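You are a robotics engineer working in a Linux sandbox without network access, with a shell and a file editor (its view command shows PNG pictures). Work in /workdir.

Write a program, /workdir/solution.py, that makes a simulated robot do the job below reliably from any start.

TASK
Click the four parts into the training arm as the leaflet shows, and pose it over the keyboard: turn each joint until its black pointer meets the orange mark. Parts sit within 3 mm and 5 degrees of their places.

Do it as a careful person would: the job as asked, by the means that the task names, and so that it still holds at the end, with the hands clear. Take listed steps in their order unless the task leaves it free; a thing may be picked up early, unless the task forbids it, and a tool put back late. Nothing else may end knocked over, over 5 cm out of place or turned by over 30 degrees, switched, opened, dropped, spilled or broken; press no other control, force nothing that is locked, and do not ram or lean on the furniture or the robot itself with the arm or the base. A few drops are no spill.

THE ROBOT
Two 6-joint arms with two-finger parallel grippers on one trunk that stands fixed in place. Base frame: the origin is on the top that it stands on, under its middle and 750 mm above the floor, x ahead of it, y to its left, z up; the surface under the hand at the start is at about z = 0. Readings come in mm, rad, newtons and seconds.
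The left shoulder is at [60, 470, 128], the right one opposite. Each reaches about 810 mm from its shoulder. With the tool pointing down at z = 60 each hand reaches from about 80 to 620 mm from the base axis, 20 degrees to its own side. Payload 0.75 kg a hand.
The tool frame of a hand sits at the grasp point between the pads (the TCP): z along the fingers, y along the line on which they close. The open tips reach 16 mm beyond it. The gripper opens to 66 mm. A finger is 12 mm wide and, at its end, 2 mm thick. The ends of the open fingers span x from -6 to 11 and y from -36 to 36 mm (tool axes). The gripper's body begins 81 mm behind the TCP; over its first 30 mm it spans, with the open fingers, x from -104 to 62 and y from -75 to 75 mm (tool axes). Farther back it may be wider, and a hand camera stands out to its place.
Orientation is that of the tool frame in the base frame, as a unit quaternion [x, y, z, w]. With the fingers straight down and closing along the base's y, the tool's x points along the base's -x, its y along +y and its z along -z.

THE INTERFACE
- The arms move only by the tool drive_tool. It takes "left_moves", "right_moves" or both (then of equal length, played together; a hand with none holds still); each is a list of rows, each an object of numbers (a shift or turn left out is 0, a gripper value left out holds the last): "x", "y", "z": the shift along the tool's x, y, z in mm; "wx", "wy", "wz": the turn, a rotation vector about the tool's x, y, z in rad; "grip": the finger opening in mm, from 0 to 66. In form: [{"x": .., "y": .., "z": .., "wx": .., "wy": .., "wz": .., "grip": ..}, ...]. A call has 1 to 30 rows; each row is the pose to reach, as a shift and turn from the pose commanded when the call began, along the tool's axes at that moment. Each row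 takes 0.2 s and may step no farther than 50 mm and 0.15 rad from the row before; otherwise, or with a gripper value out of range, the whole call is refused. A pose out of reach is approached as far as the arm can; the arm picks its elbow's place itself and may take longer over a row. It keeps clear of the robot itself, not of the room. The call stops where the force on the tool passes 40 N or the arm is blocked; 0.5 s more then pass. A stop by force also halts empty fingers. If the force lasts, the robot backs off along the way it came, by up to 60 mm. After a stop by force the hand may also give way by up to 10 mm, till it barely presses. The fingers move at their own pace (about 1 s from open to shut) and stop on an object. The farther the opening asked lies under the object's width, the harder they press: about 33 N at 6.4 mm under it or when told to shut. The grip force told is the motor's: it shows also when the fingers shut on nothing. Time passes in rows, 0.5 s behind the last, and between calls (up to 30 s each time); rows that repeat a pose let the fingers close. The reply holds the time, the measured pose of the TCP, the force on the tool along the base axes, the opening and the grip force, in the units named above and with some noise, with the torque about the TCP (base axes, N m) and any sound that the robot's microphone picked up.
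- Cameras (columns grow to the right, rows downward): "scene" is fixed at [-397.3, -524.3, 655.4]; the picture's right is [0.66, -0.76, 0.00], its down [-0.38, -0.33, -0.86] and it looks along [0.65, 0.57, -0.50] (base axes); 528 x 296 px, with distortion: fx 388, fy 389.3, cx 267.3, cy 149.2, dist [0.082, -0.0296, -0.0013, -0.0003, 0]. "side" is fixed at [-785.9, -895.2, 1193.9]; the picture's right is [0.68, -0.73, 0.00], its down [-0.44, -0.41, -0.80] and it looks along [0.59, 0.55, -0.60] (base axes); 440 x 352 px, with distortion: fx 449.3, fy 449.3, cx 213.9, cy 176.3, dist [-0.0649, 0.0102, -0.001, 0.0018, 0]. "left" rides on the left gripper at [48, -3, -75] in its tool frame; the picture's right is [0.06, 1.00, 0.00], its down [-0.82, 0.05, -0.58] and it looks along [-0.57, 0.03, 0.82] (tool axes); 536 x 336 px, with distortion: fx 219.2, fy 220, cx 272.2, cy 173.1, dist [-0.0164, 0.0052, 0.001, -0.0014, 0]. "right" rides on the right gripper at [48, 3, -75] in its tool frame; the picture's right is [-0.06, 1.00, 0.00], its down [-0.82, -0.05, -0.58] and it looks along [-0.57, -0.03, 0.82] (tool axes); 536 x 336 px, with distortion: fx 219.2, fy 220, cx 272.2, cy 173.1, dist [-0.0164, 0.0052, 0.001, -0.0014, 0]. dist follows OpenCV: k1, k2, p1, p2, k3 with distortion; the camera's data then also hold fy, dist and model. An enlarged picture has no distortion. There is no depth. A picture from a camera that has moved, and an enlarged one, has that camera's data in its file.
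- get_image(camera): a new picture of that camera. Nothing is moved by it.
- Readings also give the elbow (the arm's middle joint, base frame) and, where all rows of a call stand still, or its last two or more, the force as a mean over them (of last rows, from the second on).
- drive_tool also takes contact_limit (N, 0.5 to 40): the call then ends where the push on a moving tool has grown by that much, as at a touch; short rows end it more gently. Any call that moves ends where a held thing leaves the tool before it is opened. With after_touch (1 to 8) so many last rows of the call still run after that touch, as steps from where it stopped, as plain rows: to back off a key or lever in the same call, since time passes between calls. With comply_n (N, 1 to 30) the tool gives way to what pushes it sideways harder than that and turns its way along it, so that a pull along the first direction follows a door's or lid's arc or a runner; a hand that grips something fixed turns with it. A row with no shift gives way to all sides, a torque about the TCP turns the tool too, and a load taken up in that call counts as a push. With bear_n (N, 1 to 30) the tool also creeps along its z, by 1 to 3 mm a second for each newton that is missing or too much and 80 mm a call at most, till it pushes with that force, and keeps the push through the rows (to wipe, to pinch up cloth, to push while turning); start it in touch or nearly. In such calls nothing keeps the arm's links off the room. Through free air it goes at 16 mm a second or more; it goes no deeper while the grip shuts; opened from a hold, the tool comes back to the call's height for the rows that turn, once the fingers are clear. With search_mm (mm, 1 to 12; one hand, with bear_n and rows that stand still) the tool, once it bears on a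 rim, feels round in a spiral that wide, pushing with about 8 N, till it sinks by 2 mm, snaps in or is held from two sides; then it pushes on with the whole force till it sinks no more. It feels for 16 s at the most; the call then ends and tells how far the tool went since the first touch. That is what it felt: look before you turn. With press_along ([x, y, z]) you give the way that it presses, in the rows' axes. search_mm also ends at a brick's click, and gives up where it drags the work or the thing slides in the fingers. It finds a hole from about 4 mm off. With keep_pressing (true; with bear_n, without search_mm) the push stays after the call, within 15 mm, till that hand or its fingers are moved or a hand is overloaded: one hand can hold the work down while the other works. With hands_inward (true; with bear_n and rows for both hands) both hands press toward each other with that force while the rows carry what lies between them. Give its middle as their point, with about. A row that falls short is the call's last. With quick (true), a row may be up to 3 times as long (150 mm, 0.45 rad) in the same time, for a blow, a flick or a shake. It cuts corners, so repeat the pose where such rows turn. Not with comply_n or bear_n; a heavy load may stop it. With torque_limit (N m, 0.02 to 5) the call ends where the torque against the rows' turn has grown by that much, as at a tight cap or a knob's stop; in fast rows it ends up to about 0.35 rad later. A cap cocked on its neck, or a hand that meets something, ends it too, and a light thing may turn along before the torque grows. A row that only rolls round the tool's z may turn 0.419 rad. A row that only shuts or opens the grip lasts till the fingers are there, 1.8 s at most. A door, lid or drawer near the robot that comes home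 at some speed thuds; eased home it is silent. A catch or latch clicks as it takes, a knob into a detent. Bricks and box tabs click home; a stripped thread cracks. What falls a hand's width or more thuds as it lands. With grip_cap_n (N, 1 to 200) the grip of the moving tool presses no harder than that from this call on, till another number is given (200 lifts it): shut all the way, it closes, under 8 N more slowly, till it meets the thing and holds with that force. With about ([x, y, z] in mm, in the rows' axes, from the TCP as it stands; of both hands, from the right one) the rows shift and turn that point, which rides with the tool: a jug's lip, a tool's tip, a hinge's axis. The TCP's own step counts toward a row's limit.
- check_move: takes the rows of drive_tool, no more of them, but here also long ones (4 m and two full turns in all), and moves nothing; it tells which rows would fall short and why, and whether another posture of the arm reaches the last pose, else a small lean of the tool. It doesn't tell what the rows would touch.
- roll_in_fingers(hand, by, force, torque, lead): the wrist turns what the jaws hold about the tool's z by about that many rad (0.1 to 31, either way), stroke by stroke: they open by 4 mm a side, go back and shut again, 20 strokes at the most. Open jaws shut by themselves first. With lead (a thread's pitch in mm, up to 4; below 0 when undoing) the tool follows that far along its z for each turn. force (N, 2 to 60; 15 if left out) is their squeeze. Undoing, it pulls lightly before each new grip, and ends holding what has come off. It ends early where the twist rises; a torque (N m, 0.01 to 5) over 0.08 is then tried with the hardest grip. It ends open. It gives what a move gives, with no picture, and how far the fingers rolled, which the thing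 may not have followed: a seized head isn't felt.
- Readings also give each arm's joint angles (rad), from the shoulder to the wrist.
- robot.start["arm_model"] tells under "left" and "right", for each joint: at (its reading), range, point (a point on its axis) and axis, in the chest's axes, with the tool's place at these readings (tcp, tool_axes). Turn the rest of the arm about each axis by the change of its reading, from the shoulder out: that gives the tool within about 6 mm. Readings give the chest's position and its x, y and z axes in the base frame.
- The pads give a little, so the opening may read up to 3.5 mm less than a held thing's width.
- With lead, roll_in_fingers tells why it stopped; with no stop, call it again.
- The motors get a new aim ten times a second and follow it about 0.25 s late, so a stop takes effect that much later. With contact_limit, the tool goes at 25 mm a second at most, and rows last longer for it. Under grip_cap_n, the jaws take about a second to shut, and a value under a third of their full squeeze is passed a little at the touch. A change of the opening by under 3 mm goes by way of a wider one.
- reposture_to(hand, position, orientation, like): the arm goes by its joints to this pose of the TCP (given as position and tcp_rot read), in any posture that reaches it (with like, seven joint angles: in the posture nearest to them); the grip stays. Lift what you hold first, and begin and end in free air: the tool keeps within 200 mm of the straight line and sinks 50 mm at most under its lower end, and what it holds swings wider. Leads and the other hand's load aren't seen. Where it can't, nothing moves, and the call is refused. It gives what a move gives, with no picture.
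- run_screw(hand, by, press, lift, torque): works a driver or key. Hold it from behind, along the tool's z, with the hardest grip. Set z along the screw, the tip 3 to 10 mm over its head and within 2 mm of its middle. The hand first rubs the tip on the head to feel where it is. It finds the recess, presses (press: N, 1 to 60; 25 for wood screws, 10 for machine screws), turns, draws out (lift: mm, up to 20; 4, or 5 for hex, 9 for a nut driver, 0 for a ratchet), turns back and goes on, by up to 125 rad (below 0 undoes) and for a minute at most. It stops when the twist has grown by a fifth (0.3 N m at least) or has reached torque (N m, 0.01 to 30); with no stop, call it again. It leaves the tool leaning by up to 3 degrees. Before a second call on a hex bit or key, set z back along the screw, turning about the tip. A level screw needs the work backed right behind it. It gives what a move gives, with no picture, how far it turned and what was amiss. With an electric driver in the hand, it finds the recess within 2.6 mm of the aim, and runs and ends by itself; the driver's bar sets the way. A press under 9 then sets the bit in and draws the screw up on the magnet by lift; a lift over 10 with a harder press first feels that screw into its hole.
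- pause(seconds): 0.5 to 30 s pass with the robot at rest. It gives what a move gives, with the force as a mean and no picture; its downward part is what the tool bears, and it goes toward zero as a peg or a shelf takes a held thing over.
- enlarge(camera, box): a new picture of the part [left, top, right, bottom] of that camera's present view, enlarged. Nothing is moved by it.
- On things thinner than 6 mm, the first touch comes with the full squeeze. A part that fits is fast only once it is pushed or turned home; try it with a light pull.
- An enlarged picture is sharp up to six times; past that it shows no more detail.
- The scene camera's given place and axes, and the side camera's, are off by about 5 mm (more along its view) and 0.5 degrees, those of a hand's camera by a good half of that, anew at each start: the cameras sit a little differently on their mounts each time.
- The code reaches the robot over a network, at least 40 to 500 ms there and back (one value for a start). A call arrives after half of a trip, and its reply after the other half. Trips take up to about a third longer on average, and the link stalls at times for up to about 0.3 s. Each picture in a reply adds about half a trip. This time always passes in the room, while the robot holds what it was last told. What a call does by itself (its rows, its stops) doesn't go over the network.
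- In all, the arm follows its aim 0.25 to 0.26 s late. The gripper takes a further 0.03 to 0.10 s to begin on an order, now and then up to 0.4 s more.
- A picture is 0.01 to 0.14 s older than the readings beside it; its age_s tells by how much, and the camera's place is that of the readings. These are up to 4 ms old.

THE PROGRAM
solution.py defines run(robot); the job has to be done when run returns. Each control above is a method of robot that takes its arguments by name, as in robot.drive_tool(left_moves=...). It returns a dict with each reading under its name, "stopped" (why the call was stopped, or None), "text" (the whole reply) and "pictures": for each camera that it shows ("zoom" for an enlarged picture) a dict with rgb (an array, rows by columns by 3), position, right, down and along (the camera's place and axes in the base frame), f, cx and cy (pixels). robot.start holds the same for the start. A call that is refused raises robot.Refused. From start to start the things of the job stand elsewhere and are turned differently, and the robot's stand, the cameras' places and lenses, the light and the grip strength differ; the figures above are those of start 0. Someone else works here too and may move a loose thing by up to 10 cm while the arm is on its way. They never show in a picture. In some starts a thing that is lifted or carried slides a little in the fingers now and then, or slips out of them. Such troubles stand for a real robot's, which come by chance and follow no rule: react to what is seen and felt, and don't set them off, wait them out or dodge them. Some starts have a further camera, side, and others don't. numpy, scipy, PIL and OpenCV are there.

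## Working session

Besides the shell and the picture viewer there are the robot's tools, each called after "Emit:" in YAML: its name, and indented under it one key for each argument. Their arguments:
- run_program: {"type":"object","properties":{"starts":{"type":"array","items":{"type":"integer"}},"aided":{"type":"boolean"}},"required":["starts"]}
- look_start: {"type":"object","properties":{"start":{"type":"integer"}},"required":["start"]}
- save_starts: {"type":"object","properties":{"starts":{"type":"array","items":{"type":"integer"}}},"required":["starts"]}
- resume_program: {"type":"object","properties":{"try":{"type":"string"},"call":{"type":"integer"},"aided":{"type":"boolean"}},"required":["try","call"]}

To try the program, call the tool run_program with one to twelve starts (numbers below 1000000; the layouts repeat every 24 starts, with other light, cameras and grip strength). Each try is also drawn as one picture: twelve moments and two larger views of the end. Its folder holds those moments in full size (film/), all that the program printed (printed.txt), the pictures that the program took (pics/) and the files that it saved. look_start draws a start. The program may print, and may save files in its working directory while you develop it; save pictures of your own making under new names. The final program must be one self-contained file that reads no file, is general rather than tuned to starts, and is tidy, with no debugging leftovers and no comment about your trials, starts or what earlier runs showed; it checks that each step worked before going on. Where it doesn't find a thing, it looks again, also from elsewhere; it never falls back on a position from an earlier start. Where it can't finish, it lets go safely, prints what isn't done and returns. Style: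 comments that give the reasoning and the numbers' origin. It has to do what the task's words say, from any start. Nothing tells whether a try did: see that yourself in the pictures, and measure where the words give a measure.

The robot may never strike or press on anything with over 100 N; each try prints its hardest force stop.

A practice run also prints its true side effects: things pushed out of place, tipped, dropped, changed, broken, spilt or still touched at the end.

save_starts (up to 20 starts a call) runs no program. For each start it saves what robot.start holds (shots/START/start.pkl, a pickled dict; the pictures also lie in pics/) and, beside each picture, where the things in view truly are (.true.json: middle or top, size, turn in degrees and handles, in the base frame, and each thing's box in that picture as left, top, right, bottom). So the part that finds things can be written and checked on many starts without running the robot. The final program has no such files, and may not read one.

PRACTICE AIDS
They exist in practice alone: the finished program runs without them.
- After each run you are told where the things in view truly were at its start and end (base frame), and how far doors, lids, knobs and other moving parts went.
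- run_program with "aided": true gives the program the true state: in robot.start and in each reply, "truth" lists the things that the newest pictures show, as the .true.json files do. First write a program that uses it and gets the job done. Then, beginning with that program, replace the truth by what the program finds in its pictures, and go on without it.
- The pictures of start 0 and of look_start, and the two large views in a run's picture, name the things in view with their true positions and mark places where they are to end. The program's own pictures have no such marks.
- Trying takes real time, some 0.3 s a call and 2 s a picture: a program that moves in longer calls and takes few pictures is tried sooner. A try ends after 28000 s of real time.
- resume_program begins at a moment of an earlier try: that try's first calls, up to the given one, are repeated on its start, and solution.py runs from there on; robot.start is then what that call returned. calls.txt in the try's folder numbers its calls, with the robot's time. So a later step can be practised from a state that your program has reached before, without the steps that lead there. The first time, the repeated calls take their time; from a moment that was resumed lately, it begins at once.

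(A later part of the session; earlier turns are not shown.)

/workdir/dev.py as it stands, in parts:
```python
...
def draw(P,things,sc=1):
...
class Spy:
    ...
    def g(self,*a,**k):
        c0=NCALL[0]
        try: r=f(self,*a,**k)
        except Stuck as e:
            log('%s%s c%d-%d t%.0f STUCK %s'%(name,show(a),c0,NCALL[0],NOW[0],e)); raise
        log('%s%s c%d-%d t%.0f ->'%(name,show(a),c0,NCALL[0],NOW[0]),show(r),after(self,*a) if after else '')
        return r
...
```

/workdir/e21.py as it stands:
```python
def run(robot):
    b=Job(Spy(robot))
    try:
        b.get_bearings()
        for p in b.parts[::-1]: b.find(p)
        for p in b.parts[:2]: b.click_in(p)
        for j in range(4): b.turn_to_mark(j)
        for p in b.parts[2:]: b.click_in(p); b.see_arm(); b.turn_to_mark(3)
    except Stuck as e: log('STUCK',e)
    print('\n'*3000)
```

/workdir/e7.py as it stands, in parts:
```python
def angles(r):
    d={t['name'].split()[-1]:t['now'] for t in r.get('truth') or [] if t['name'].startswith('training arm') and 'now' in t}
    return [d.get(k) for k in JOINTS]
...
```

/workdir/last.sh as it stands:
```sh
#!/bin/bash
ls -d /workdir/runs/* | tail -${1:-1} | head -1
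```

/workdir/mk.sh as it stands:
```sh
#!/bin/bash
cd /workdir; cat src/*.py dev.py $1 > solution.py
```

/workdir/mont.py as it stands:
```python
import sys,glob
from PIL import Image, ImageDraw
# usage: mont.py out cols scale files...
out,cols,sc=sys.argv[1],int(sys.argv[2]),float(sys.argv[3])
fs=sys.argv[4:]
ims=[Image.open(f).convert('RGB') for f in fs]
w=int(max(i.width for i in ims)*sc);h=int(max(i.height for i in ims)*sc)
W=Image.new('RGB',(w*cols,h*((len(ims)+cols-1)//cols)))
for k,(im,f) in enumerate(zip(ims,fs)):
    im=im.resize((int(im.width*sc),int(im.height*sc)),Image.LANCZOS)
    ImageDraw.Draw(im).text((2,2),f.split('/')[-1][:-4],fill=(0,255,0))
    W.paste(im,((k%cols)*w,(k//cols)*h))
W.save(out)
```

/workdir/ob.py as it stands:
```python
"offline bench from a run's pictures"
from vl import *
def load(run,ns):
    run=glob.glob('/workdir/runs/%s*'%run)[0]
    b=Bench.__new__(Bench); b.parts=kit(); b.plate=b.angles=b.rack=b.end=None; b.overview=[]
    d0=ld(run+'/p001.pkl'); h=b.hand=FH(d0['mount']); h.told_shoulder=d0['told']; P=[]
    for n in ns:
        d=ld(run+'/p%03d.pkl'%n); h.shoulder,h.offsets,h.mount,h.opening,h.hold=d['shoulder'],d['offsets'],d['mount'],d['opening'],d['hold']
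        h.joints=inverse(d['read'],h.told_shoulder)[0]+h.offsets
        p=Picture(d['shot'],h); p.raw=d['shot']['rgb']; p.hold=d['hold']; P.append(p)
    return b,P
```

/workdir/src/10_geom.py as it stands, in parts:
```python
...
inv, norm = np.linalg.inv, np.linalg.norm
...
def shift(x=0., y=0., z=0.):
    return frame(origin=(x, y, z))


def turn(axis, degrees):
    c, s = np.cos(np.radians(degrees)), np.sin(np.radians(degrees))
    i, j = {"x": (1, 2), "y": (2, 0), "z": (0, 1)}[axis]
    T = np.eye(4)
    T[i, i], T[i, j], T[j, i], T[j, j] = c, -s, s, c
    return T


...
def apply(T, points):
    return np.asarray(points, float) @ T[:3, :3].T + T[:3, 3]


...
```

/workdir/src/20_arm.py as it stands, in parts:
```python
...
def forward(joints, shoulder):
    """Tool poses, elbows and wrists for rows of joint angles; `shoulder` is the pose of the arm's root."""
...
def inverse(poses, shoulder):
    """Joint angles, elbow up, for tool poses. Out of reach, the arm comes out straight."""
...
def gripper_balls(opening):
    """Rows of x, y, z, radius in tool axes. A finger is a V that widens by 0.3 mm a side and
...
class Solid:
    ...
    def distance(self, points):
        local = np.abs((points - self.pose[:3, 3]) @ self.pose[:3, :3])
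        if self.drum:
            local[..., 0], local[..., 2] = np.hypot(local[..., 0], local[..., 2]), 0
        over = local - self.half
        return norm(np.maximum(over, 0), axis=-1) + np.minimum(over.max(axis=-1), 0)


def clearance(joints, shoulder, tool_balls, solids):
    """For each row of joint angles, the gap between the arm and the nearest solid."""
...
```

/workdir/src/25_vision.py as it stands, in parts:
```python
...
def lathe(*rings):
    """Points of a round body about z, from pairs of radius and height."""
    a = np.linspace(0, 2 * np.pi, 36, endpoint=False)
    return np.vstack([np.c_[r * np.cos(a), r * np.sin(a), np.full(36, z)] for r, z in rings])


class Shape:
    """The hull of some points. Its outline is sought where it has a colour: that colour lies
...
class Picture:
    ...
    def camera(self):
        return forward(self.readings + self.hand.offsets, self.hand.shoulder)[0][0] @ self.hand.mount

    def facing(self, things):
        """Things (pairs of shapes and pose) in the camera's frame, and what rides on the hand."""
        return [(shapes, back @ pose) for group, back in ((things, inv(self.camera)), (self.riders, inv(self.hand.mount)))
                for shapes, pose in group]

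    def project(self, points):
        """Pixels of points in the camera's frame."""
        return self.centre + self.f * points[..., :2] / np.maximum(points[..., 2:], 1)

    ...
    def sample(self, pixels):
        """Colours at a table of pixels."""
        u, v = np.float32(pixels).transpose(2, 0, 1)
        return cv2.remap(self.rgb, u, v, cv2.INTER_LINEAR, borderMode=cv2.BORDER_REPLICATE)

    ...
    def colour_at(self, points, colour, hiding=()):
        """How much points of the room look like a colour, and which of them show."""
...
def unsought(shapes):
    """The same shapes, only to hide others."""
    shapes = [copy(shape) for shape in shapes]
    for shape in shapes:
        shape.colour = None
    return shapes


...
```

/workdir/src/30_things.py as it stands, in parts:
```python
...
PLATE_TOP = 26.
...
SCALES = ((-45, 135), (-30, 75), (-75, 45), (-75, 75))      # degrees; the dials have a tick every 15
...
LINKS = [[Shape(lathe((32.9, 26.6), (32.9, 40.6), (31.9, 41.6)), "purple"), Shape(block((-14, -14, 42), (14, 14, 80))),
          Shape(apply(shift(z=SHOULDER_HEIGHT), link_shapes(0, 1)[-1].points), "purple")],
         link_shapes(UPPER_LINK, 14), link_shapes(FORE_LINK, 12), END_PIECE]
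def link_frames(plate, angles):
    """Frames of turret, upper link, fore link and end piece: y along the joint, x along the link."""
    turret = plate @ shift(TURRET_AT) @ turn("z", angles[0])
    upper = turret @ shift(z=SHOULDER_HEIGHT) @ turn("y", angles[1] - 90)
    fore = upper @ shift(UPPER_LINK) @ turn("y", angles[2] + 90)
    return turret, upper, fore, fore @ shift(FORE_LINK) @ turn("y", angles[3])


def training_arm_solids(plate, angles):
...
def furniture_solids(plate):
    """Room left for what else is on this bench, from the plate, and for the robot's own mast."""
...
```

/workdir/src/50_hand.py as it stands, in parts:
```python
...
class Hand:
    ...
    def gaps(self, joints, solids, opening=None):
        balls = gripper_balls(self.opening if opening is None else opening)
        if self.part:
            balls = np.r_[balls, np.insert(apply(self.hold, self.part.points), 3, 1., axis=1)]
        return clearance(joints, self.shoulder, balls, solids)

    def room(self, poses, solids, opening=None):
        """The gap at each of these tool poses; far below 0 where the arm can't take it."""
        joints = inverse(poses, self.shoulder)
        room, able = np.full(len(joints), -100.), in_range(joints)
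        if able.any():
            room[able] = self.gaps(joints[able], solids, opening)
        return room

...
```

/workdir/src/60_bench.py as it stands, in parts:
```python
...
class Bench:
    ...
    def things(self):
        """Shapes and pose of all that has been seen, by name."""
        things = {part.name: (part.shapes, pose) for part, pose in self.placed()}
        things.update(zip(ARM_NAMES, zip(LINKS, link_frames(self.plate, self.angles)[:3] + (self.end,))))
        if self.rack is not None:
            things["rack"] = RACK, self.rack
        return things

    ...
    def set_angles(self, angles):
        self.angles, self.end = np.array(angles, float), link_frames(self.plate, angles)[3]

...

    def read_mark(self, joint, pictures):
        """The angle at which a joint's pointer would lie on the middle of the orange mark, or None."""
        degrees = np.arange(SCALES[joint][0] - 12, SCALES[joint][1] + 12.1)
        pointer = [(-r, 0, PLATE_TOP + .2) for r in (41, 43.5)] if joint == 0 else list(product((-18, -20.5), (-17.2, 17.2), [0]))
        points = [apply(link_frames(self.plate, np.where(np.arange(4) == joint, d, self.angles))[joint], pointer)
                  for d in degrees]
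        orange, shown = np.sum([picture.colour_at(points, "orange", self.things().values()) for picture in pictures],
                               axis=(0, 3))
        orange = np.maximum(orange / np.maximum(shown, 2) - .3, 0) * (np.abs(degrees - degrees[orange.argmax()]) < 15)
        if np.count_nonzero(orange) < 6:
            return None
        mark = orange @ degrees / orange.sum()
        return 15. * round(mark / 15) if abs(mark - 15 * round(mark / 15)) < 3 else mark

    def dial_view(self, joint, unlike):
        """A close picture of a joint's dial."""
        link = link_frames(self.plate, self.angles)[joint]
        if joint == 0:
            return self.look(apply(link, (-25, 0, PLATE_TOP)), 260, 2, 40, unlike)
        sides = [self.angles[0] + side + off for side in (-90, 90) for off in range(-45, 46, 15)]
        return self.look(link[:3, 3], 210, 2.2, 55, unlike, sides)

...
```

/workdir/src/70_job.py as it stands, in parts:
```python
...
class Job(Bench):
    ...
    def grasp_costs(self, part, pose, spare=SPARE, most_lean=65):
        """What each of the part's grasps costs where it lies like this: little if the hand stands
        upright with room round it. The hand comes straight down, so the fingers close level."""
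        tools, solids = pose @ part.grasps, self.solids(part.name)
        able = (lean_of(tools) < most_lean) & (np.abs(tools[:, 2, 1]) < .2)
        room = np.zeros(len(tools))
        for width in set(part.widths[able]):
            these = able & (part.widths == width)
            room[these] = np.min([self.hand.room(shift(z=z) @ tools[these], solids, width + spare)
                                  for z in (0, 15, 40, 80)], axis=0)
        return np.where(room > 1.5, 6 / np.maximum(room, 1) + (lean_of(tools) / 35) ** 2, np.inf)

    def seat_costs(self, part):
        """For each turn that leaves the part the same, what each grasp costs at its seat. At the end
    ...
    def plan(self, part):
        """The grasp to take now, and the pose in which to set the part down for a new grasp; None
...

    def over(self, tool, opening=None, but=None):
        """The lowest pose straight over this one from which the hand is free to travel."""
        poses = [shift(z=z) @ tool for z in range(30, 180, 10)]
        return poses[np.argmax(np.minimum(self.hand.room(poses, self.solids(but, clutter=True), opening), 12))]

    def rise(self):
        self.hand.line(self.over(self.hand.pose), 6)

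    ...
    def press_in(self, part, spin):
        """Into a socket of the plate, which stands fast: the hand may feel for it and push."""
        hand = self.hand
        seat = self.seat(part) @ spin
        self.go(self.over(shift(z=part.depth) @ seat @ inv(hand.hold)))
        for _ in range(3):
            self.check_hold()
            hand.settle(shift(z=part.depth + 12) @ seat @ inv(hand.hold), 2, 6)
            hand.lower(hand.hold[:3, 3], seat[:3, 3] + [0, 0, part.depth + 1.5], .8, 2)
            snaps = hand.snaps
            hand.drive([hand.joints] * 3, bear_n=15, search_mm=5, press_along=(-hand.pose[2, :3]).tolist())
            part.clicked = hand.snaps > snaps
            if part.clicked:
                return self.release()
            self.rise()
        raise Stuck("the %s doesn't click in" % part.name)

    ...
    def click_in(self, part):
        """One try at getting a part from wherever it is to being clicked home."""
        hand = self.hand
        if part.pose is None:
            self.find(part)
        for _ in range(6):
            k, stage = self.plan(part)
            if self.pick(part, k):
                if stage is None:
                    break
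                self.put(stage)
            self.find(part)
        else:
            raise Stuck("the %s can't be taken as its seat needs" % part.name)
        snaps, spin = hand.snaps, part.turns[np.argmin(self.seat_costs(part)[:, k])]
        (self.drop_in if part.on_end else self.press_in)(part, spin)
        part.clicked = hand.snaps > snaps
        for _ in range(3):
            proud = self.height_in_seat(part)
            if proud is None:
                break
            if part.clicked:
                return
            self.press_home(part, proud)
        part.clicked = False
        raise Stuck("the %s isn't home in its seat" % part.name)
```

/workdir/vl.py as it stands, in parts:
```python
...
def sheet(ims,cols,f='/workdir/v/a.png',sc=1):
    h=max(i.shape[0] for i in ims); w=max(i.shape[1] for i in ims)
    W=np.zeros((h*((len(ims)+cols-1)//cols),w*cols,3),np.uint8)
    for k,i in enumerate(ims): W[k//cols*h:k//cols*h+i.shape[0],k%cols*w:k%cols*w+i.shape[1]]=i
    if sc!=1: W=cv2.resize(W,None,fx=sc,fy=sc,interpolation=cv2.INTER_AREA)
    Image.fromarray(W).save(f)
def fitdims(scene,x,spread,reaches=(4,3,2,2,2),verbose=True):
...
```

Emit:
run_program:
  starts: [0]
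  aided: true

```text
start 0: the program ran to its end; ended at 337 s after 122 calls; force stops 1, the hardest at 47 N; side effects: arm receiver is still touched; picture: runs/034_start0/film.png
truly, at the start (base frame, mm): battery pack middle [152.0, -51.0, 18.0], turned -7.0 degrees; radio receiver middle [282.0, 144.0, 25.0], turned 177.0 degrees; signal lamp middle [366.0, 90.0, 16.0], turned 40.0 degrees; stylus middle [307.0, 53.0, 63.0], turned 2.0 degrees; usb stick middle [372.0, -192.0, 154.0], turned -177.0 degrees; training arm elbow middle [192.0, 274.0, 166.0], turned to 45.0 degrees (shut -75.0, open 45.0); training arm wrist middle [192.0, 348.0, 145.0], turned to -45.0 degrees (shut -75.0, open 75.0); training arm shoulder middle [192.0, 210.0, 196.0], turned to 0.0 degrees (shut -30.0, open 75.0); left mouse button middle [322.0, -44.0, 23.0], slid to -0.0 (shut 0.0, open 1.0); scroll wheel middle [325.0, -59.0, 22.0], turned to -0.0 degrees (shut 0.0, open 360.0); right mouse button middle [318.0, -73.0, 23.0], slid to -0.0 (shut 0.0, open 1.0); disc tray middle [451.0, -214.0, 262.0], slid to 0.0 (shut 0.0, open 130.0); mouse middle [295.0, -55.0, 18.0], turned -98.0 degrees; keypad point key middle [469.0, 21.0, 20.0], slid to -0.0 (shut 0.0, open 4.0); keypad enter key middle [479.0, 2.0, 21.0], slid to -0.0 (shut 0.0, open 4.0); keypad zero key middle [468.0, 49.0, 20.0], slid to -0.0 (shut 0.0, open 4.0)
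truly, at the end (base frame, mm): battery pack middle [152.0, -51.0, 18.0], turned -7.0 degrees; radio receiver middle [118.0, 159.0, 160.0], turned -91.0 degrees; signal lamp middle [415.0, 8.0, 16.0], turned 39.0 degrees; stylus middle [307.0, 53.0, 63.0], turned 2.0 degrees; training arm shoulder middle [192.0, 208.0, 196.0], turned to -1.3 degrees (shut -30.0, open 75.0); training arm elbow middle [192.0, 272.0, 168.0], turned to 45.0 degrees (shut -75.0, open 45.0); training arm turret middle [192.0, 210.0, 68.0], turned to 90.3 degrees (shut -45.0, open 135.0); training arm middle [170.0, 210.0, 13.0], turned -90.0 degrees; training arm wrist middle [191.0, 347.0, 148.0], turned to -45.0 degrees (shut -75.0, open 75.0); arm kit rack middle [207.0, 50.0, 40.0], turned 2.0 degrees; training arm leaflet middle [265.0, -285.0, 115.0], turned -90.0 degrees; eject button middle [388.0, -222.0, 255.0], slid to -0.0 (shut 0.0, open 1.0); mouse middle [295.0, -55.0, 18.0], turned -98.0 degrees; left mouse button middle [322.0, -44.0, 23.0], slid to -0.0 (shut 0.0, open 1.0); usb stick middle [330.0, -441.0, 8.0], turned -22.0 degrees; disc tray middle [451.0, -214.0, 262.0], slid to 0.0 (shut 0.0, open 130.0)
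truly, parts that move: training arm elbow turns from -75 (shut) to 45 (open) degrees: 45 at the start, 45 to 45 on the way, 45 at the end; training arm wrist turns from -75 (shut) to 75 (open) degrees: -45 at the start, -45 to -45 on the way, -45 at the end; training arm shoulder turns from -30 (shut) to 75 (open) degrees: 0 at the start, -1.3 to 0 on the way, -1.3 at the end; left mouse button slides from 0 (shut) to 1 (open) mm: -0 at the start, -0 to -0 on the way, -0 at the end; scroll wheel turns from 0 (shut) to 360 (open) degrees: -0 at the start, -0 to -0 on the way, -0 at the end; right mouse button slides from 0 (shut) to 1 (open) mm: -0 at the start, -0 to -0 on the way, -0 at the end; disc tray slides from 0 (shut) to 130 (open) mm: 0 at the start, 0 to 0 on the way, 0 at the end; keypad point key slides from 0 (shut) to 4 (open) mm: -0 at the start, -0 to -0 on the way, -0 at the end
```

```bash
cd /workdir && tail -n +12 $(./last.sh)/log.txt | cut -c1-220
```

```text
read_mark(1, ..) c39-39 t102 -> 64.21 
read_mark(2, ..) c39-39 t102 -> -45.00 
read_mark(3, ..) c39-39 t102 -> -10.94 
get_bearings() c2-39 t102 -> None [164.7 209.1   0. ] y-0.4 t0.0 [ 90.   -0.1  45.  -44.6] marks [ 15.   64.2 -45.  -10.9] | elbow [45.0] wrist [-45.0] shoulder [0.0] leaflet [265.0, -285.0, 115.0][-90.0, 0] turret [90.0
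  slab ([204.  51.   0.] y0.0 t0.0, 0.45)
  f006 survey 0.87 [-3.11, -1.59, -0.02, -0.01, 0.02, 1.12] [15, 16, 17, 18]
survey() c39-54 t140 -> None [200.9  49.4  -0. ] y1.1 t0.0
likely_places(stylus) c54-54 t140 -> ([300.  51.  95.], [132. -45.  20.], [387.  42.  20.], [357.  45.  20.]) 
  f007 identify 1.00 [-0.44, 0.4, -0.46, -0.02, 0.19, -0.63] [19, 20]
  f008 identify 0.94 [0.06, 0.06, -0.22, 0.17, -0.06, 6.64] [19, 20, 21]
  f009 identify 0.94 [0.06, 0.06, -0.22, 0.17, -0.06, 6.64] [19, 20, 21]
  f010 identify 0.94 [0.06, 0.06, -0.22, 0.17, -0.06, 6.64] [19, 20, 21]
identify(stylus, [300.  51.  95.]) c54-61 t165 -> True [300.9  51.6  19.3] y21.0 t0.2 | stylus [307.0, 53.0, 63.0][2.0, 0]
likely_places(signal) c61-61 t165 -> ([360.  87.  20.]) 
  f011 identify 0.12 [2.55, 1.27, 0.42, 0.78, -1.53, -5.25] [22, 23]
identify(signal, [360.  87.  20.]) c61-65 t175 -> False None | lamp [415.0, 8.0, 16.0][39.0, 0]
  slab ([204.  51.   0.] y3.0 t0.0, 0.45)
  f012 survey 0.96 [-3.53, -1.86, 0.02, 0.0, 0.08, -1.86] [26, 27, 28, 29]
survey() c65-83 t221 -> None [200.6  49.    0. ] y1.1 t0.1
likely_places(signal) c83-83 t221 -> ([414.   6.  20.]) 
  f013 identify 0.83 [0.74, -0.15, -0.94, -0.56, -0.26, -18.49] [30, 31]
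  f014 identify 0.87 [0.12, 0.04, 0.06, -0.36, -0.17, -3.04] [30, 31, 32]
  f015 identify 0.80 [0.12, 0.01, -0.05, -0.14, -0.31, -25.63] [30, 31, 32]
  f016 identify 0.86 [0.11, 0.04, 0.06, -0.46, 0.19, 25.99] [30, 31, 32]
identify(signal, [414.   6.  20.]) c83-91 t244 -> True [408.9   5.6  -0.9] y38.5 t1.0 | lamp [415.0, 8.0, 16.0][39.0, 0]
likely_places(battery) c91-91 t244 -> ([144. -36.  35.], [417. 225.  35.], [60. 12. 35.], [414.  33.  35.]) 
  f017 identify 0.68 [0.94, 0.79, -0.28, 0.01, 0.24, 7.37] [33, 34]
  f018 identify 0.69 [0.03, -0.05, 0.02, 0.22, -0.13, 0.02] [33, 34, 35]
  f019 identify 0.06 [-0.85, -0.86, -0.85, -0.46, -0.44, -13.25] [33, 34, 35]
  f020 identify 0.69 [0.02, -0.05, 0.02, 0.3, -0.17, 30.01] [33, 34, 35]
identify(battery, [144. -36.  35.]) c91-99 t271 -> True [144.9 -51.7  -0.3] y172.4 t0.2 | pack [152.0, -51.0, 18.0][-7.0, 0]
likely_places(radio) c99-99 t271 -> ([276. 141.  20.]) 
  f021 identify 0.92 [-0.01, 0.36, -0.12, 0.2, -0.01, -3.27] [36, 37]
  f022 identify 0.91 [0.21, 0.04, -0.23, -0.0, 0.13, 0.26] [36, 37, 38]
  f023 identify 0.90 [0.21, 0.04, -0.23, -0.03, 0.23, -29.64] [36, 37, 38]
  f024 identify 0.90 [0.2, 0.02, -0.21, -0.06, 0.1, 30.1] [36, 37, 38]
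identify(radio, [276. 141.  20.]) c99-108 t304 -> True [276.2 143.   -0.3] y-3.0 t0.2 | receiver [282.0, 144.0, 25.0][177.0, 0]
plan(radio) c108-108 t304 -> (67, None) hand [315.1 205.9 102. ] y58.4 t133.7 g65.8
  f025 pick 0.97 [0.06, -0.71, -0.16, -0.2, 0.03, -0.66] [39]
  f026 check_hold 0.97 [0.27, 0.13, 0.27, 0.28, 0.07, -0.32] [40]
  f027 check_hold 0.97 [-0.05, 0.06, 0.88, 0.25, 0.29, -0.36] [40]
check_hold() c117-118 t324 -> None [-3.8 -0.  33.8] y89.9 t165.2
pick(radio, 67) c108-118 t324 -> True hand [273.9 141.1  90.1] y86.2 t163.4 g29.1
  f028 check_hold 0.64 [-0.18, 0.17, 0.13, -0.49, -0.05, -0.53] [41]
  f029 check_hold 0.64 [-0.43, 0.13, 0.52, -0.41, -0.01, -0.47] [41]
check_hold() c120-121 t333 -> None [-4.   0.4 33.9] y89.4 t165.1
   ** t337.3 stopped stopped in row 16 (left hand): the force on the tool passed its limit at 47 N (the readings are from after the stop); the commanded pose is now the measured one
press_in(radio, [0. 0. 0.] y0.0 t0.0) c118-122 t337 STUCK the left arm was stopped: stopped in row 16 (left hand): the force on the tool passed its limit at 47 N (the readings are from after the stop); the commanded pose
click_in(radio) c108-122 t337 STUCK the left arm was stopped: stopped in row 16 (left hand): the force on the tool passed its limit at 47 N (the readings are from after the stop); the commanded pose is now the measured o
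STUCK the left arm was stopped: stopped in row 16 (left hand): the force on the tool passed its limit at 47 N (the readings are from after the stop); the commanded pose is now the measured one
```

```bash
cd /workdir && R=$(./last.sh); ls $R/film; tail -5 $R/calls.txt; cat > t.py <<'EOF'
from ob import *
b,P=load('034',[41]); b.plate=shift(164.7,209.1)@turn('z',-.4); b.set_angles([90,0,45,-45]); h=b.hand
T=forward(h.joints,h.shoulder)[0][0]; print(T,h.joints)
sol=training_arm_solids(b.plate,b.angles)+furniture_solids(b.plate)
for z in range(0,-160,-10):
    q=inverse(shift(z=z)@T,h.shoulder); g=[clearance(q,h.shoulder,gripper_balls(30),[s])[0] for s in sol]; k=np.argmin(g)
    print(z,sol[k].name,k,'%.0f'%g[k],'hand only %.0f'%min((s.distance(apply(shift(z=z)@T,gripper_balls(30)[:,:3]))-gripper_balls(30)[:,3]).min() for s in sol))
EOF
python3 t.py; python3 mont.py v/a.png 2 1.3 $(ls $R/film/* | tail -2) $R/f028_check_hold.jpg
```

```text
00_0s.png
01_22s.png
02_53s.png
03_65s.png
04_87s.png
05_110s.png
06_134s.png
07_171s.png
08_204s.png
09_233s.png
10_285s.png
11_337s.png
118 324.4 s enlarge
119 330.2 s drive_tool
120 332.7 s drive_tool
121 333.0 s enlarge
122 337.3 s drive_tool
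[[ -0.97   0.02  -0.25 116.95]
 [  0.02   1.    -0.   165.69]
 [  0.25  -0.01  -0.97 226.56]
 [  0.     0.     0.     1.  ]] [-1.22 -0.12  1.74 -0.25  1.61 -1.21]
0 fore link 6 20 hand only 20
-10 fore link 6 15 hand only 15
-20 fore link 6 10 hand only 10
-30 fore link 6 8 hand only 8
-40 fore link 6 4 hand only 4
-50 fore link 6 -3 hand only -3
-60 fore link 6 -8 hand only -8
-70 fore link 6 -9 hand only -9
-80 fore link 6 -9 hand only -9
-90 fore link 6 -9 hand only -9
-100 fore link 6 -9 hand only -9
-110 fore link 6 -10 hand only -10
-120 fore link 6 -13 hand only -13
-130 fore link 6 -13 hand only -13
-140 fore link 6 -11 hand only -11
-150 fore link 6 -14 hand only -14
```

View /workdir/v/a.png

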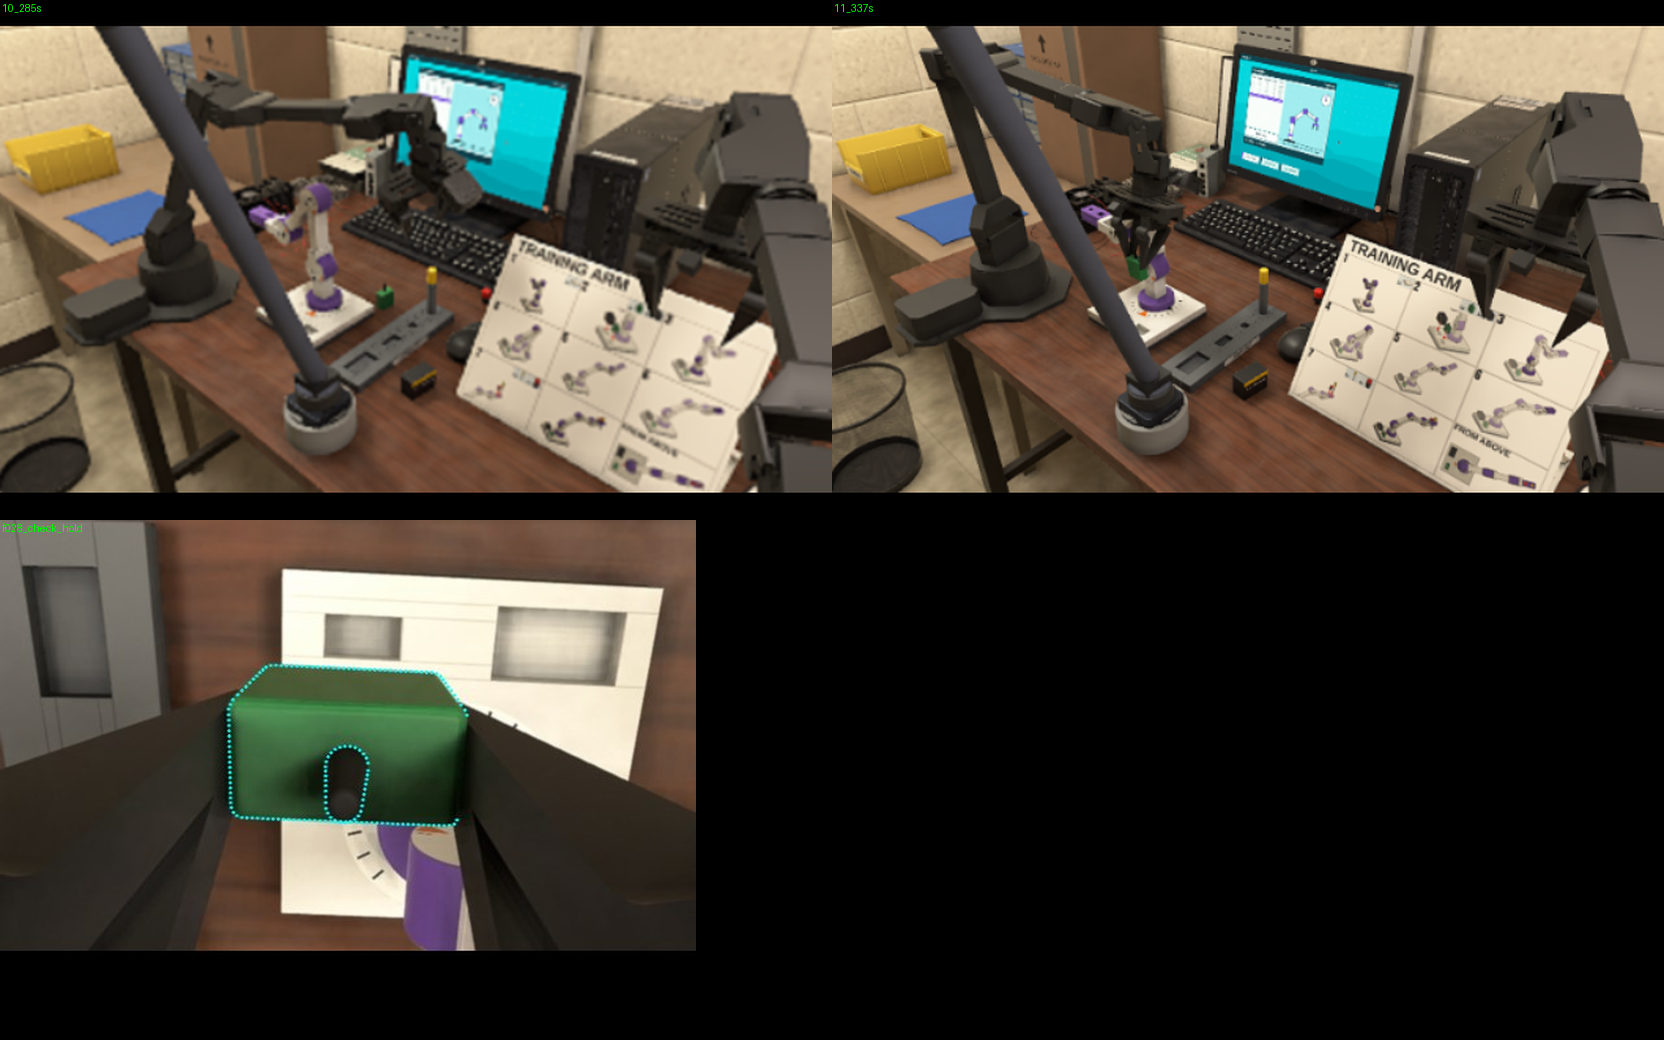

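```bash
cd /workdir && python3 - <<'EOF'
p='src/70_job.py'; s=open(p).read()
a=s.index('    def over('); b=s.index('    def rise')
s=s[:a]+'''    def over(self, tool, opening=None):
        """The lowest pose straight over this one at which the hand and its load are out of the
        clutter and of whatever they reach into here."""
        solids, joints = self.solids(clutter=True), inverse(tool, self.hand.shoulder)
        solids = solids[-1:] + [solid for solid in solids if self.hand.gaps(joints, [solid], opening)[0] < 1]
        poses = [shift(z=z) @ tool for z in range(35, 100, 10)]
        return poses[np.argmax(np.minimum(self.hand.room(poses, solids, opening), 8))]

'''+s[b:]
s=s.replace('''            k, stage = self.plan(part)
''','''            k, stage = self.plan(part)
            spin = part.turns[np.argmin(self.seat_costs(part)[:, k])]
''').replace('''        snaps, spin = hand.snaps, part.turns[np.argmin(self.seat_costs(part)[:, k])]
''','''        snaps = hand.snaps
''').replace("for z in (0, 15, 40, 80)]","for z in (0, 15, 35, 60, 90)]")
open(p,'w').write(s)
EOF
cat > t.py <<'EOF'
from ob import *
b,P=load('034',range(5,13)); b.plate=shift(164.7,209.1)@turn('z',-.4); b.set_angles([90,0,45,-45])
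ims=[]
for j,m in ((1,60),(2,-45),(3,-15)):
    a=b.angles.copy(); a[j]=m; F=link_frames(b.plate,a)[j]
    for p in P:
        for side in (-17.2,17.2):
            o,s=p.colour_at(apply(F,[(-r,side,t) for r in (18,20.5) for t in (-3,0,3)]),'orange',b.things().values())
            if s.sum()>2:
                g=np.stack(np.meshgrid(np.arange(-28,12,.2),side,np.arange(-20,20,.2),indexing='ij'),-1)[:,0]
                im=np.uint8(p.sample(p.project(apply(inv(p.camera)@F,g))))
                for r in (18,20.5): cv2.circle(im,(100,int((28-r)*5)),1,(0,255,255),-1)
                cv2.putText(im,'%d %d'%(j,s.sum()),(3,190),0,.6,(0,255,0)); ims.append(im)
sheet(ims,7)
EOF
python3 t.py
```

```text
(no output)
```

View /workdir/v/a.png

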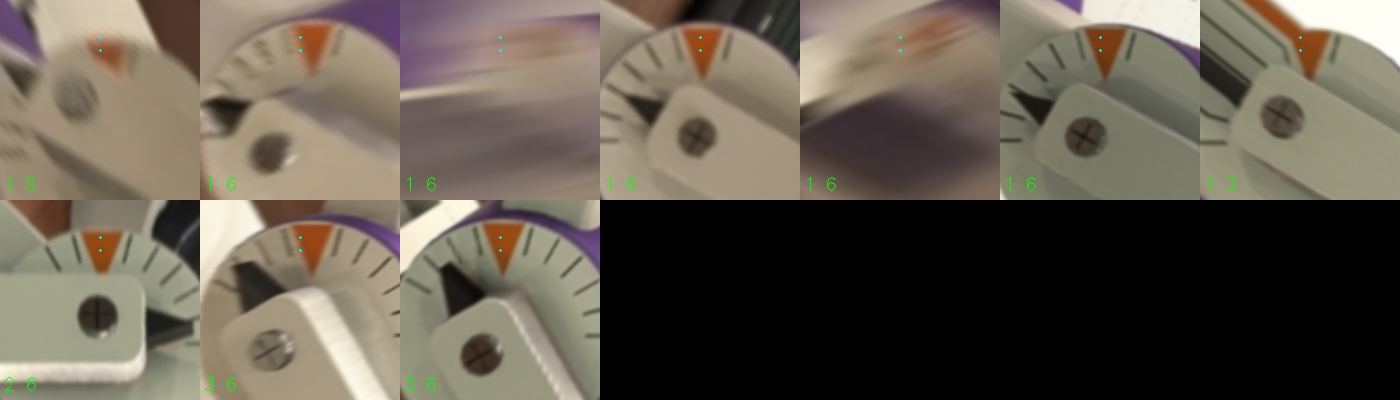

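```bash
cd /workdir && python3 - <<'EOF'
p='src/60_bench.py'; s=open(p).read()
a=s.index('    def read_mark'); b=s.index('    def dial_view')
s=s[:a]+'''    def read_mark(self, joint, pictures):
        """The angle at which a joint's pointer would lie on the middle of the orange mark, or None.
        The pointer is on the link's back end; a drum has a dial on each face."""
        degrees = np.arange(SCALES[joint][0] - 12, SCALES[joint][1] + 12.1)
        links = [link_frames(self.plate, np.where(np.arange(4) == joint, d, self.angles))[joint] for d in degrees]
        pointer = list(product((-18, -20.5), (-18, 18), [0]) if joint else product((-41, -43.5), [0], [PLATE_TOP + .2]))
        points = np.array([apply(link, pointer) for link in links])
        orange = shown = 0
        for picture in pictures:
            eye = apply(inv(links[0]), picture.camera[:3, 3])
            square_on = (eye[1 if joint else 2] / norm(eye)) ** 4
            like, shows = picture.colour_at(points, "orange", self.things().values())
            orange, shown = orange + square_on * like.sum(axis=1), shown + square_on * shows.sum(axis=1)
        orange /= np.maximum(shown, .3)
        orange = np.maximum(orange - .3, 0) * (np.abs(degrees - degrees[orange.argmax()]) < 20)
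        if np.count_nonzero(orange) < 9:
            return None
        mark = orange @ degrees / orange.sum()
        return 15. * round(mark / 15) if abs(mark - 15 * round(mark / 15)) < 3.5 else mark       # on a tick

'''+s[b:]
open(p,'w').write(s)
EOF
cat > t.py <<'EOF'
from ob import *
import vl
vl.round=lambda x:0
for run,ns,W in (('034',range(5,13),(164.7,209.1,-.4)),('033',range(6,14),(164.7,209.6,-.33)),('033',range(14,18),(164.7,209.6,-.33)),('033',range(18,22),(164.7,209.6,-.33))):
    b,P=load(run,ns); b.plate=shift(*W[:2])@turn('z',W[2]); b.set_angles([90,0,45,-45])
    print([b.read_mark(j,P) for j in range(4)])
EOF
python3 t.py; ./mk.sh e21.py
```

```text
[np.float64(14.610021100065264), np.float64(62.65915476104259), np.float64(-43.138910348102904), np.float64(-10.11461485745474)]
[np.float64(15.20338107838836), np.float64(62.04046545370312), np.float64(-46.5), np.float64(-12.452548485064042)]
[np.float64(13.347578687667694), np.float64(69.22700196659719), np.float64(-42.799706190627056), np.float64(-12.237316153289061)]
[np.float64(14.812750893429554), np.float64(64.16131552718753), np.float64(-45.19983880783219), np.float64(-12.157118359192355)]
```

Emit:
run_program:
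  starts: [0]
  aided: true

```text
start 0: the program ran to its end; ended at 393 s after 144 calls; force stops 0; side effects: none; picture: runs/035_start0/film.png
truly, at the start (base frame, mm): battery pack middle [152.0, -51.0, 18.0], turned -7.0 degrees; radio receiver middle [282.0, 144.0, 25.0], turned 177.0 degrees; signal lamp middle [366.0, 90.0, 16.0], turned 40.0 degrees; stylus middle [307.0, 53.0, 63.0], turned 2.0 degrees; usb stick middle [372.0, -192.0, 154.0], turned -177.0 degrees; training arm elbow middle [192.0, 274.0, 166.0], turned to 45.0 degrees (shut -75.0, open 45.0); training arm wrist middle [192.0, 348.0, 145.0], turned to -45.0 degrees (shut -75.0, open 75.0); training arm shoulder middle [192.0, 210.0, 196.0], turned to 0.0 degrees (shut -30.0, open 75.0); left mouse button middle [322.0, -44.0, 23.0], slid to -0.0 (shut 0.0, open 1.0); scroll wheel middle [325.0, -59.0, 22.0], turned to -0.0 degrees (shut 0.0, open 360.0); right mouse button middle [318.0, -73.0, 23.0], slid to -0.0 (shut 0.0, open 1.0); disc tray middle [451.0, -214.0, 262.0], slid to 0.0 (shut 0.0, open 130.0); mouse middle [295.0, -55.0, 18.0], turned -98.0 degrees; keypad point key middle [469.0, 21.0, 20.0], slid to -0.0 (shut 0.0, open 4.0); keypad enter key middle [479.0, 2.0, 21.0], slid to -0.0 (shut 0.0, open 4.0); keypad zero key middle [468.0, 49.0, 20.0], slid to -0.0 (shut 0.0, open 4.0)
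truly, at the end (base frame, mm): battery pack middle [152.0, -51.0, 18.0], turned -7.0 degrees; radio receiver middle [103.0, 168.0, 34.0], turned 92.0 degrees; signal lamp middle [366.0, 90.0, 16.0], turned 40.0 degrees; stylus middle [307.0, 53.0, 63.0], turned 2.0 degrees; training arm turret middle [192.0, 210.0, 68.0], turned to 90.0 degrees (shut -45.0, open 135.0); training arm middle [170.0, 210.0, 13.0], turned -90.0 degrees; training arm shoulder middle [192.0, 210.0, 196.0], turned to 0.0 degrees (shut -30.0, open 75.0); training arm elbow middle [192.0, 274.0, 166.0], turned to 45.0 degrees (shut -75.0, open 45.0); arm kit rack middle [207.0, 50.0, 40.0], turned 2.0 degrees; training arm wrist middle [192.0, 348.0, 145.0], turned to -45.0 degrees (shut -75.0, open 75.0); training arm leaflet middle [265.0, -285.0, 115.0], turned -90.0 degrees; eject button middle [388.0, -222.0, 255.0], slid to -0.0 (shut 0.0, open 1.0); mouse middle [295.0, -55.0, 18.0], turned -98.0 degrees; left mouse button middle [322.0, -44.0, 23.0], slid to -0.0 (shut 0.0, open 1.0); usb stick middle [330.0, -441.0, 8.0], turned -22.0 degrees; disc tray middle [451.0, -214.0, 262.0], slid to 0.0 (shut 0.0, open 130.0)
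truly, parts that move: training arm elbow turns from -75 (shut) to 45 (open) degrees: 45 at the start, 45 to 45 on the way, 45 at the end; training arm wrist turns from -75 (shut) to 75 (open) degrees: -45 at the start, -45 to -45 on the way, -45 at the end; training arm shoulder turns from -30 (shut) to 75 (open) degrees: 0 at the start, 0 to 0 on the way, 0 at the end; left mouse button slides from 0 (shut) to 1 (open) mm: -0 at the start, -0 to -0 on the way, -0 at the end; scroll wheel turns from 0 (shut) to 360 (open) degrees: -0 at the start, -0 to -0 on the way, -0 at the end; right mouse button slides from 0 (shut) to 1 (open) mm: -0 at the start, -0 to -0 on the way, -0 at the end; disc tray slides from 0 (shut) to 130 (open) mm: 0 at the start, 0 to 0 on the way, 0 at the end; keypad point key slides from 0 (shut) to 4 (open) mm: -0 at the start, -0 to -0 on the way, -0 at the end
```

```bash
cd /workdir && sed -n '/^plan/,$p' $(./last.sh)/log.txt | cut -c1-200
```

```text
plan(radio) c126-126 t357 -> (67, None) hand [306.2 194.4 106.3] y59.9 t144.1 g65.8
  f028 pick 0.97 [0.04, -0.53, 0.02, 0.5, -0.09, 0.18] [45]
  f029 check_hold 0.96 [0.09, 0.08, -0.1, -0.39, 0.97, -0.44] [46]
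  f030 check_hold 0.96 [0.13, 0.08, -0.19, -0.39, 0.96, -0.43] [46]
check_hold() c138-139 t382 -> None [-3.2  0.2 33.5] y89.6 t166.0
pick(radio, 67) c126-139 t382 -> True hand [273.7 141.   95.7] y86.2 t164.3 g28.8
  f031 check_hold 0.61 [-0.04, -0.1, 0.09, 0.2, -0.17, -0.03] [47]
  f032 check_hold 0.60 [-0.27, -0.03, 0.42, 0.05, -0.2, -0.13] [47]
check_hold() c141-142 t389 -> None [-3.3 -0.  33.5] y89.6 t165.8
   ** t392.8 stopped stopped in row 1 (left hand): the held thing left the tool; the commanded pose is now the measured one
press_in(radio, [0. 0. 0.] y180.0 t0.0) c139-144 t393 STUCK the left arm was stopped: stopped in row 1 (left hand): the held thing left the tool; the commanded pose is now the measured one
click_in(radio) c126-144 t393 STUCK the left arm was stopped: stopped in row 1 (left hand): the held thing left the tool; the commanded pose is now the measured one
STUCK the left arm was stopped: stopped in row 1 (left hand): the held thing left the tool; the commanded pose is now the measured one
```

```bash
cd /workdir && R=$(./last.sh); tail -6 $R/calls.txt; cat > t.py <<'EOF'
from ob import *
import vl
src=open('src/60_bench.py').read()
for face in (15,15.5,16,16.5,17):
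    s=src.replace('(-18, 18)','(-%g, %g)'%(face,face)).replace('return 15. * round(mark / 15) if','return float(np.round(mark,1)) if True or')
    exec(s,vl.__dict__)
    for L in vl.LINKS[:3]: L[-1].planes[:,3]=vl.Shape(L[-1].points*[1,(face-.3)/17,1]).planes[:,3]*0+L[-1].planes[:,3]
    keep=[L[-1] for L in vl.LINKS[:3]]
    for L in vl.LINKS[:3]: L[-1]=vl.Shape(L[-1].points*[1,(face-.2)/17,1],'purple')
    out=[]
    for run,ns,W in (('034',range(5,13),(164.7,209.1,-.4)),('033',range(6,14),(164.7,209.6,-.33)),('033',range(14,18),(164.7,209.6,-.33)),('033',range(18,22),(164.7,209.6,-.33))):
        b,P=load(run,ns); b.__class__=vl.Bench; b.plate=shift(*W[:2])@turn('z',W[2]); b.set_angles([90,0,45,-45])
        out.append([b.read_mark(j,P) for j in range(1,4)])
    print(face,out)
    for L,k in zip(vl.LINKS,keep): L[-1]=k
EOF
python3 t.py; python3 mont.py v/a.png 2 1.3 $(ls $R/film/* | tail -1) $R/f031_check_hold.jpg
```

```text
139 382.5 s enlarge
140 388.0 s drive_tool
141 389.0 s drive_tool
142 389.3 s enlarge
143 391.9 s drive_tool
144 392.8 s drive_tool
15 [[58.9, -44.8, -18.9], [58.9, -45.0, -18.2], [54.9, -49.3, -16.6], [58.9, -46.0, -17.5]]
15.5 [[59.7, -44.9, -17.8], [59.4, -46.0, -17.4], [57.4, -47.8, -15.9], [59.2, -45.3, -16.6]]
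16 [[60.4, -44.7, -15.7], [60.0, -46.2, -16.3], [60.1, -46.7, -15.7], [60.3, -45.5, -15.6]]
16.5 [[61.0, -44.5, -14.2], [60.4, -45.9, -15.3], [62.1, -45.7, -14.6], [60.9, -45.1, -14.9]]
17 [[61.7, -44.2, -12.8], [61.2, -46.1, -14.1], [64.2, -44.9, -13.8], [61.7, -45.4, -13.6]]
```

View /workdir/v/a.png

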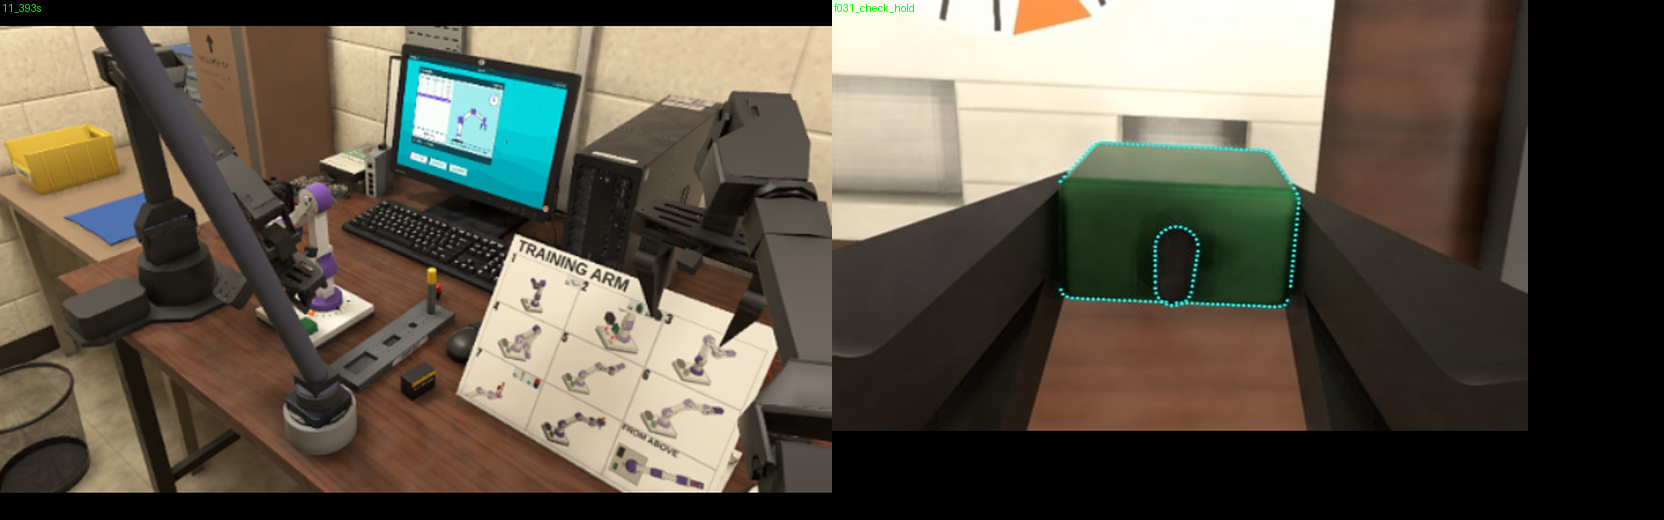

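```bash
cd /workdir && cat > t.py <<'EOF'
from ob import *
for run,ns,W in (('033',range(10,22),(164.7,209.6,-.33)),('035',range(9,13),None)):
    if W is None: continue
    b,P=load(run,ns); b.plate=shift(*W[:2])@turn('z',W[2])
    def scene(x):
        r,w,bv=x[:3]
        drum=lambda o:Shape(apply(o@turn('x',90),lathe((r-bv,-w),(r,-w+bv),(r,w-bv),(r-bv,w))),'purple')
        L=[unsought(LINKS[0][:2])+[drum(shift(z=100))],LINKS[1][:-1]+[drum(shift(130))],LINKS[2][:-1]+[drum(shift(120))],unsought(LINKS[3])]
        return [(p,p.facing(list(zip(L,link_frames(b.plate,x[3:]))))) for p in P]
    x,sd=fitdims(scene,[23.9,16.5,.6,90,0,45,-45],[1,1,.01,1,1,1,1]); print(x,sd)
sheet([draw(p,t,1) for p,t in scene(x)[1:4]],3)
EOF
python3 t.py
```

```text
share 0.47 median 0.35
[ 23.9   16.3    0.6   90.11  -0.01  44.95 -45.  ] [0.05 0.09 0.01 0.12 0.03 0.04 1.  ]
```

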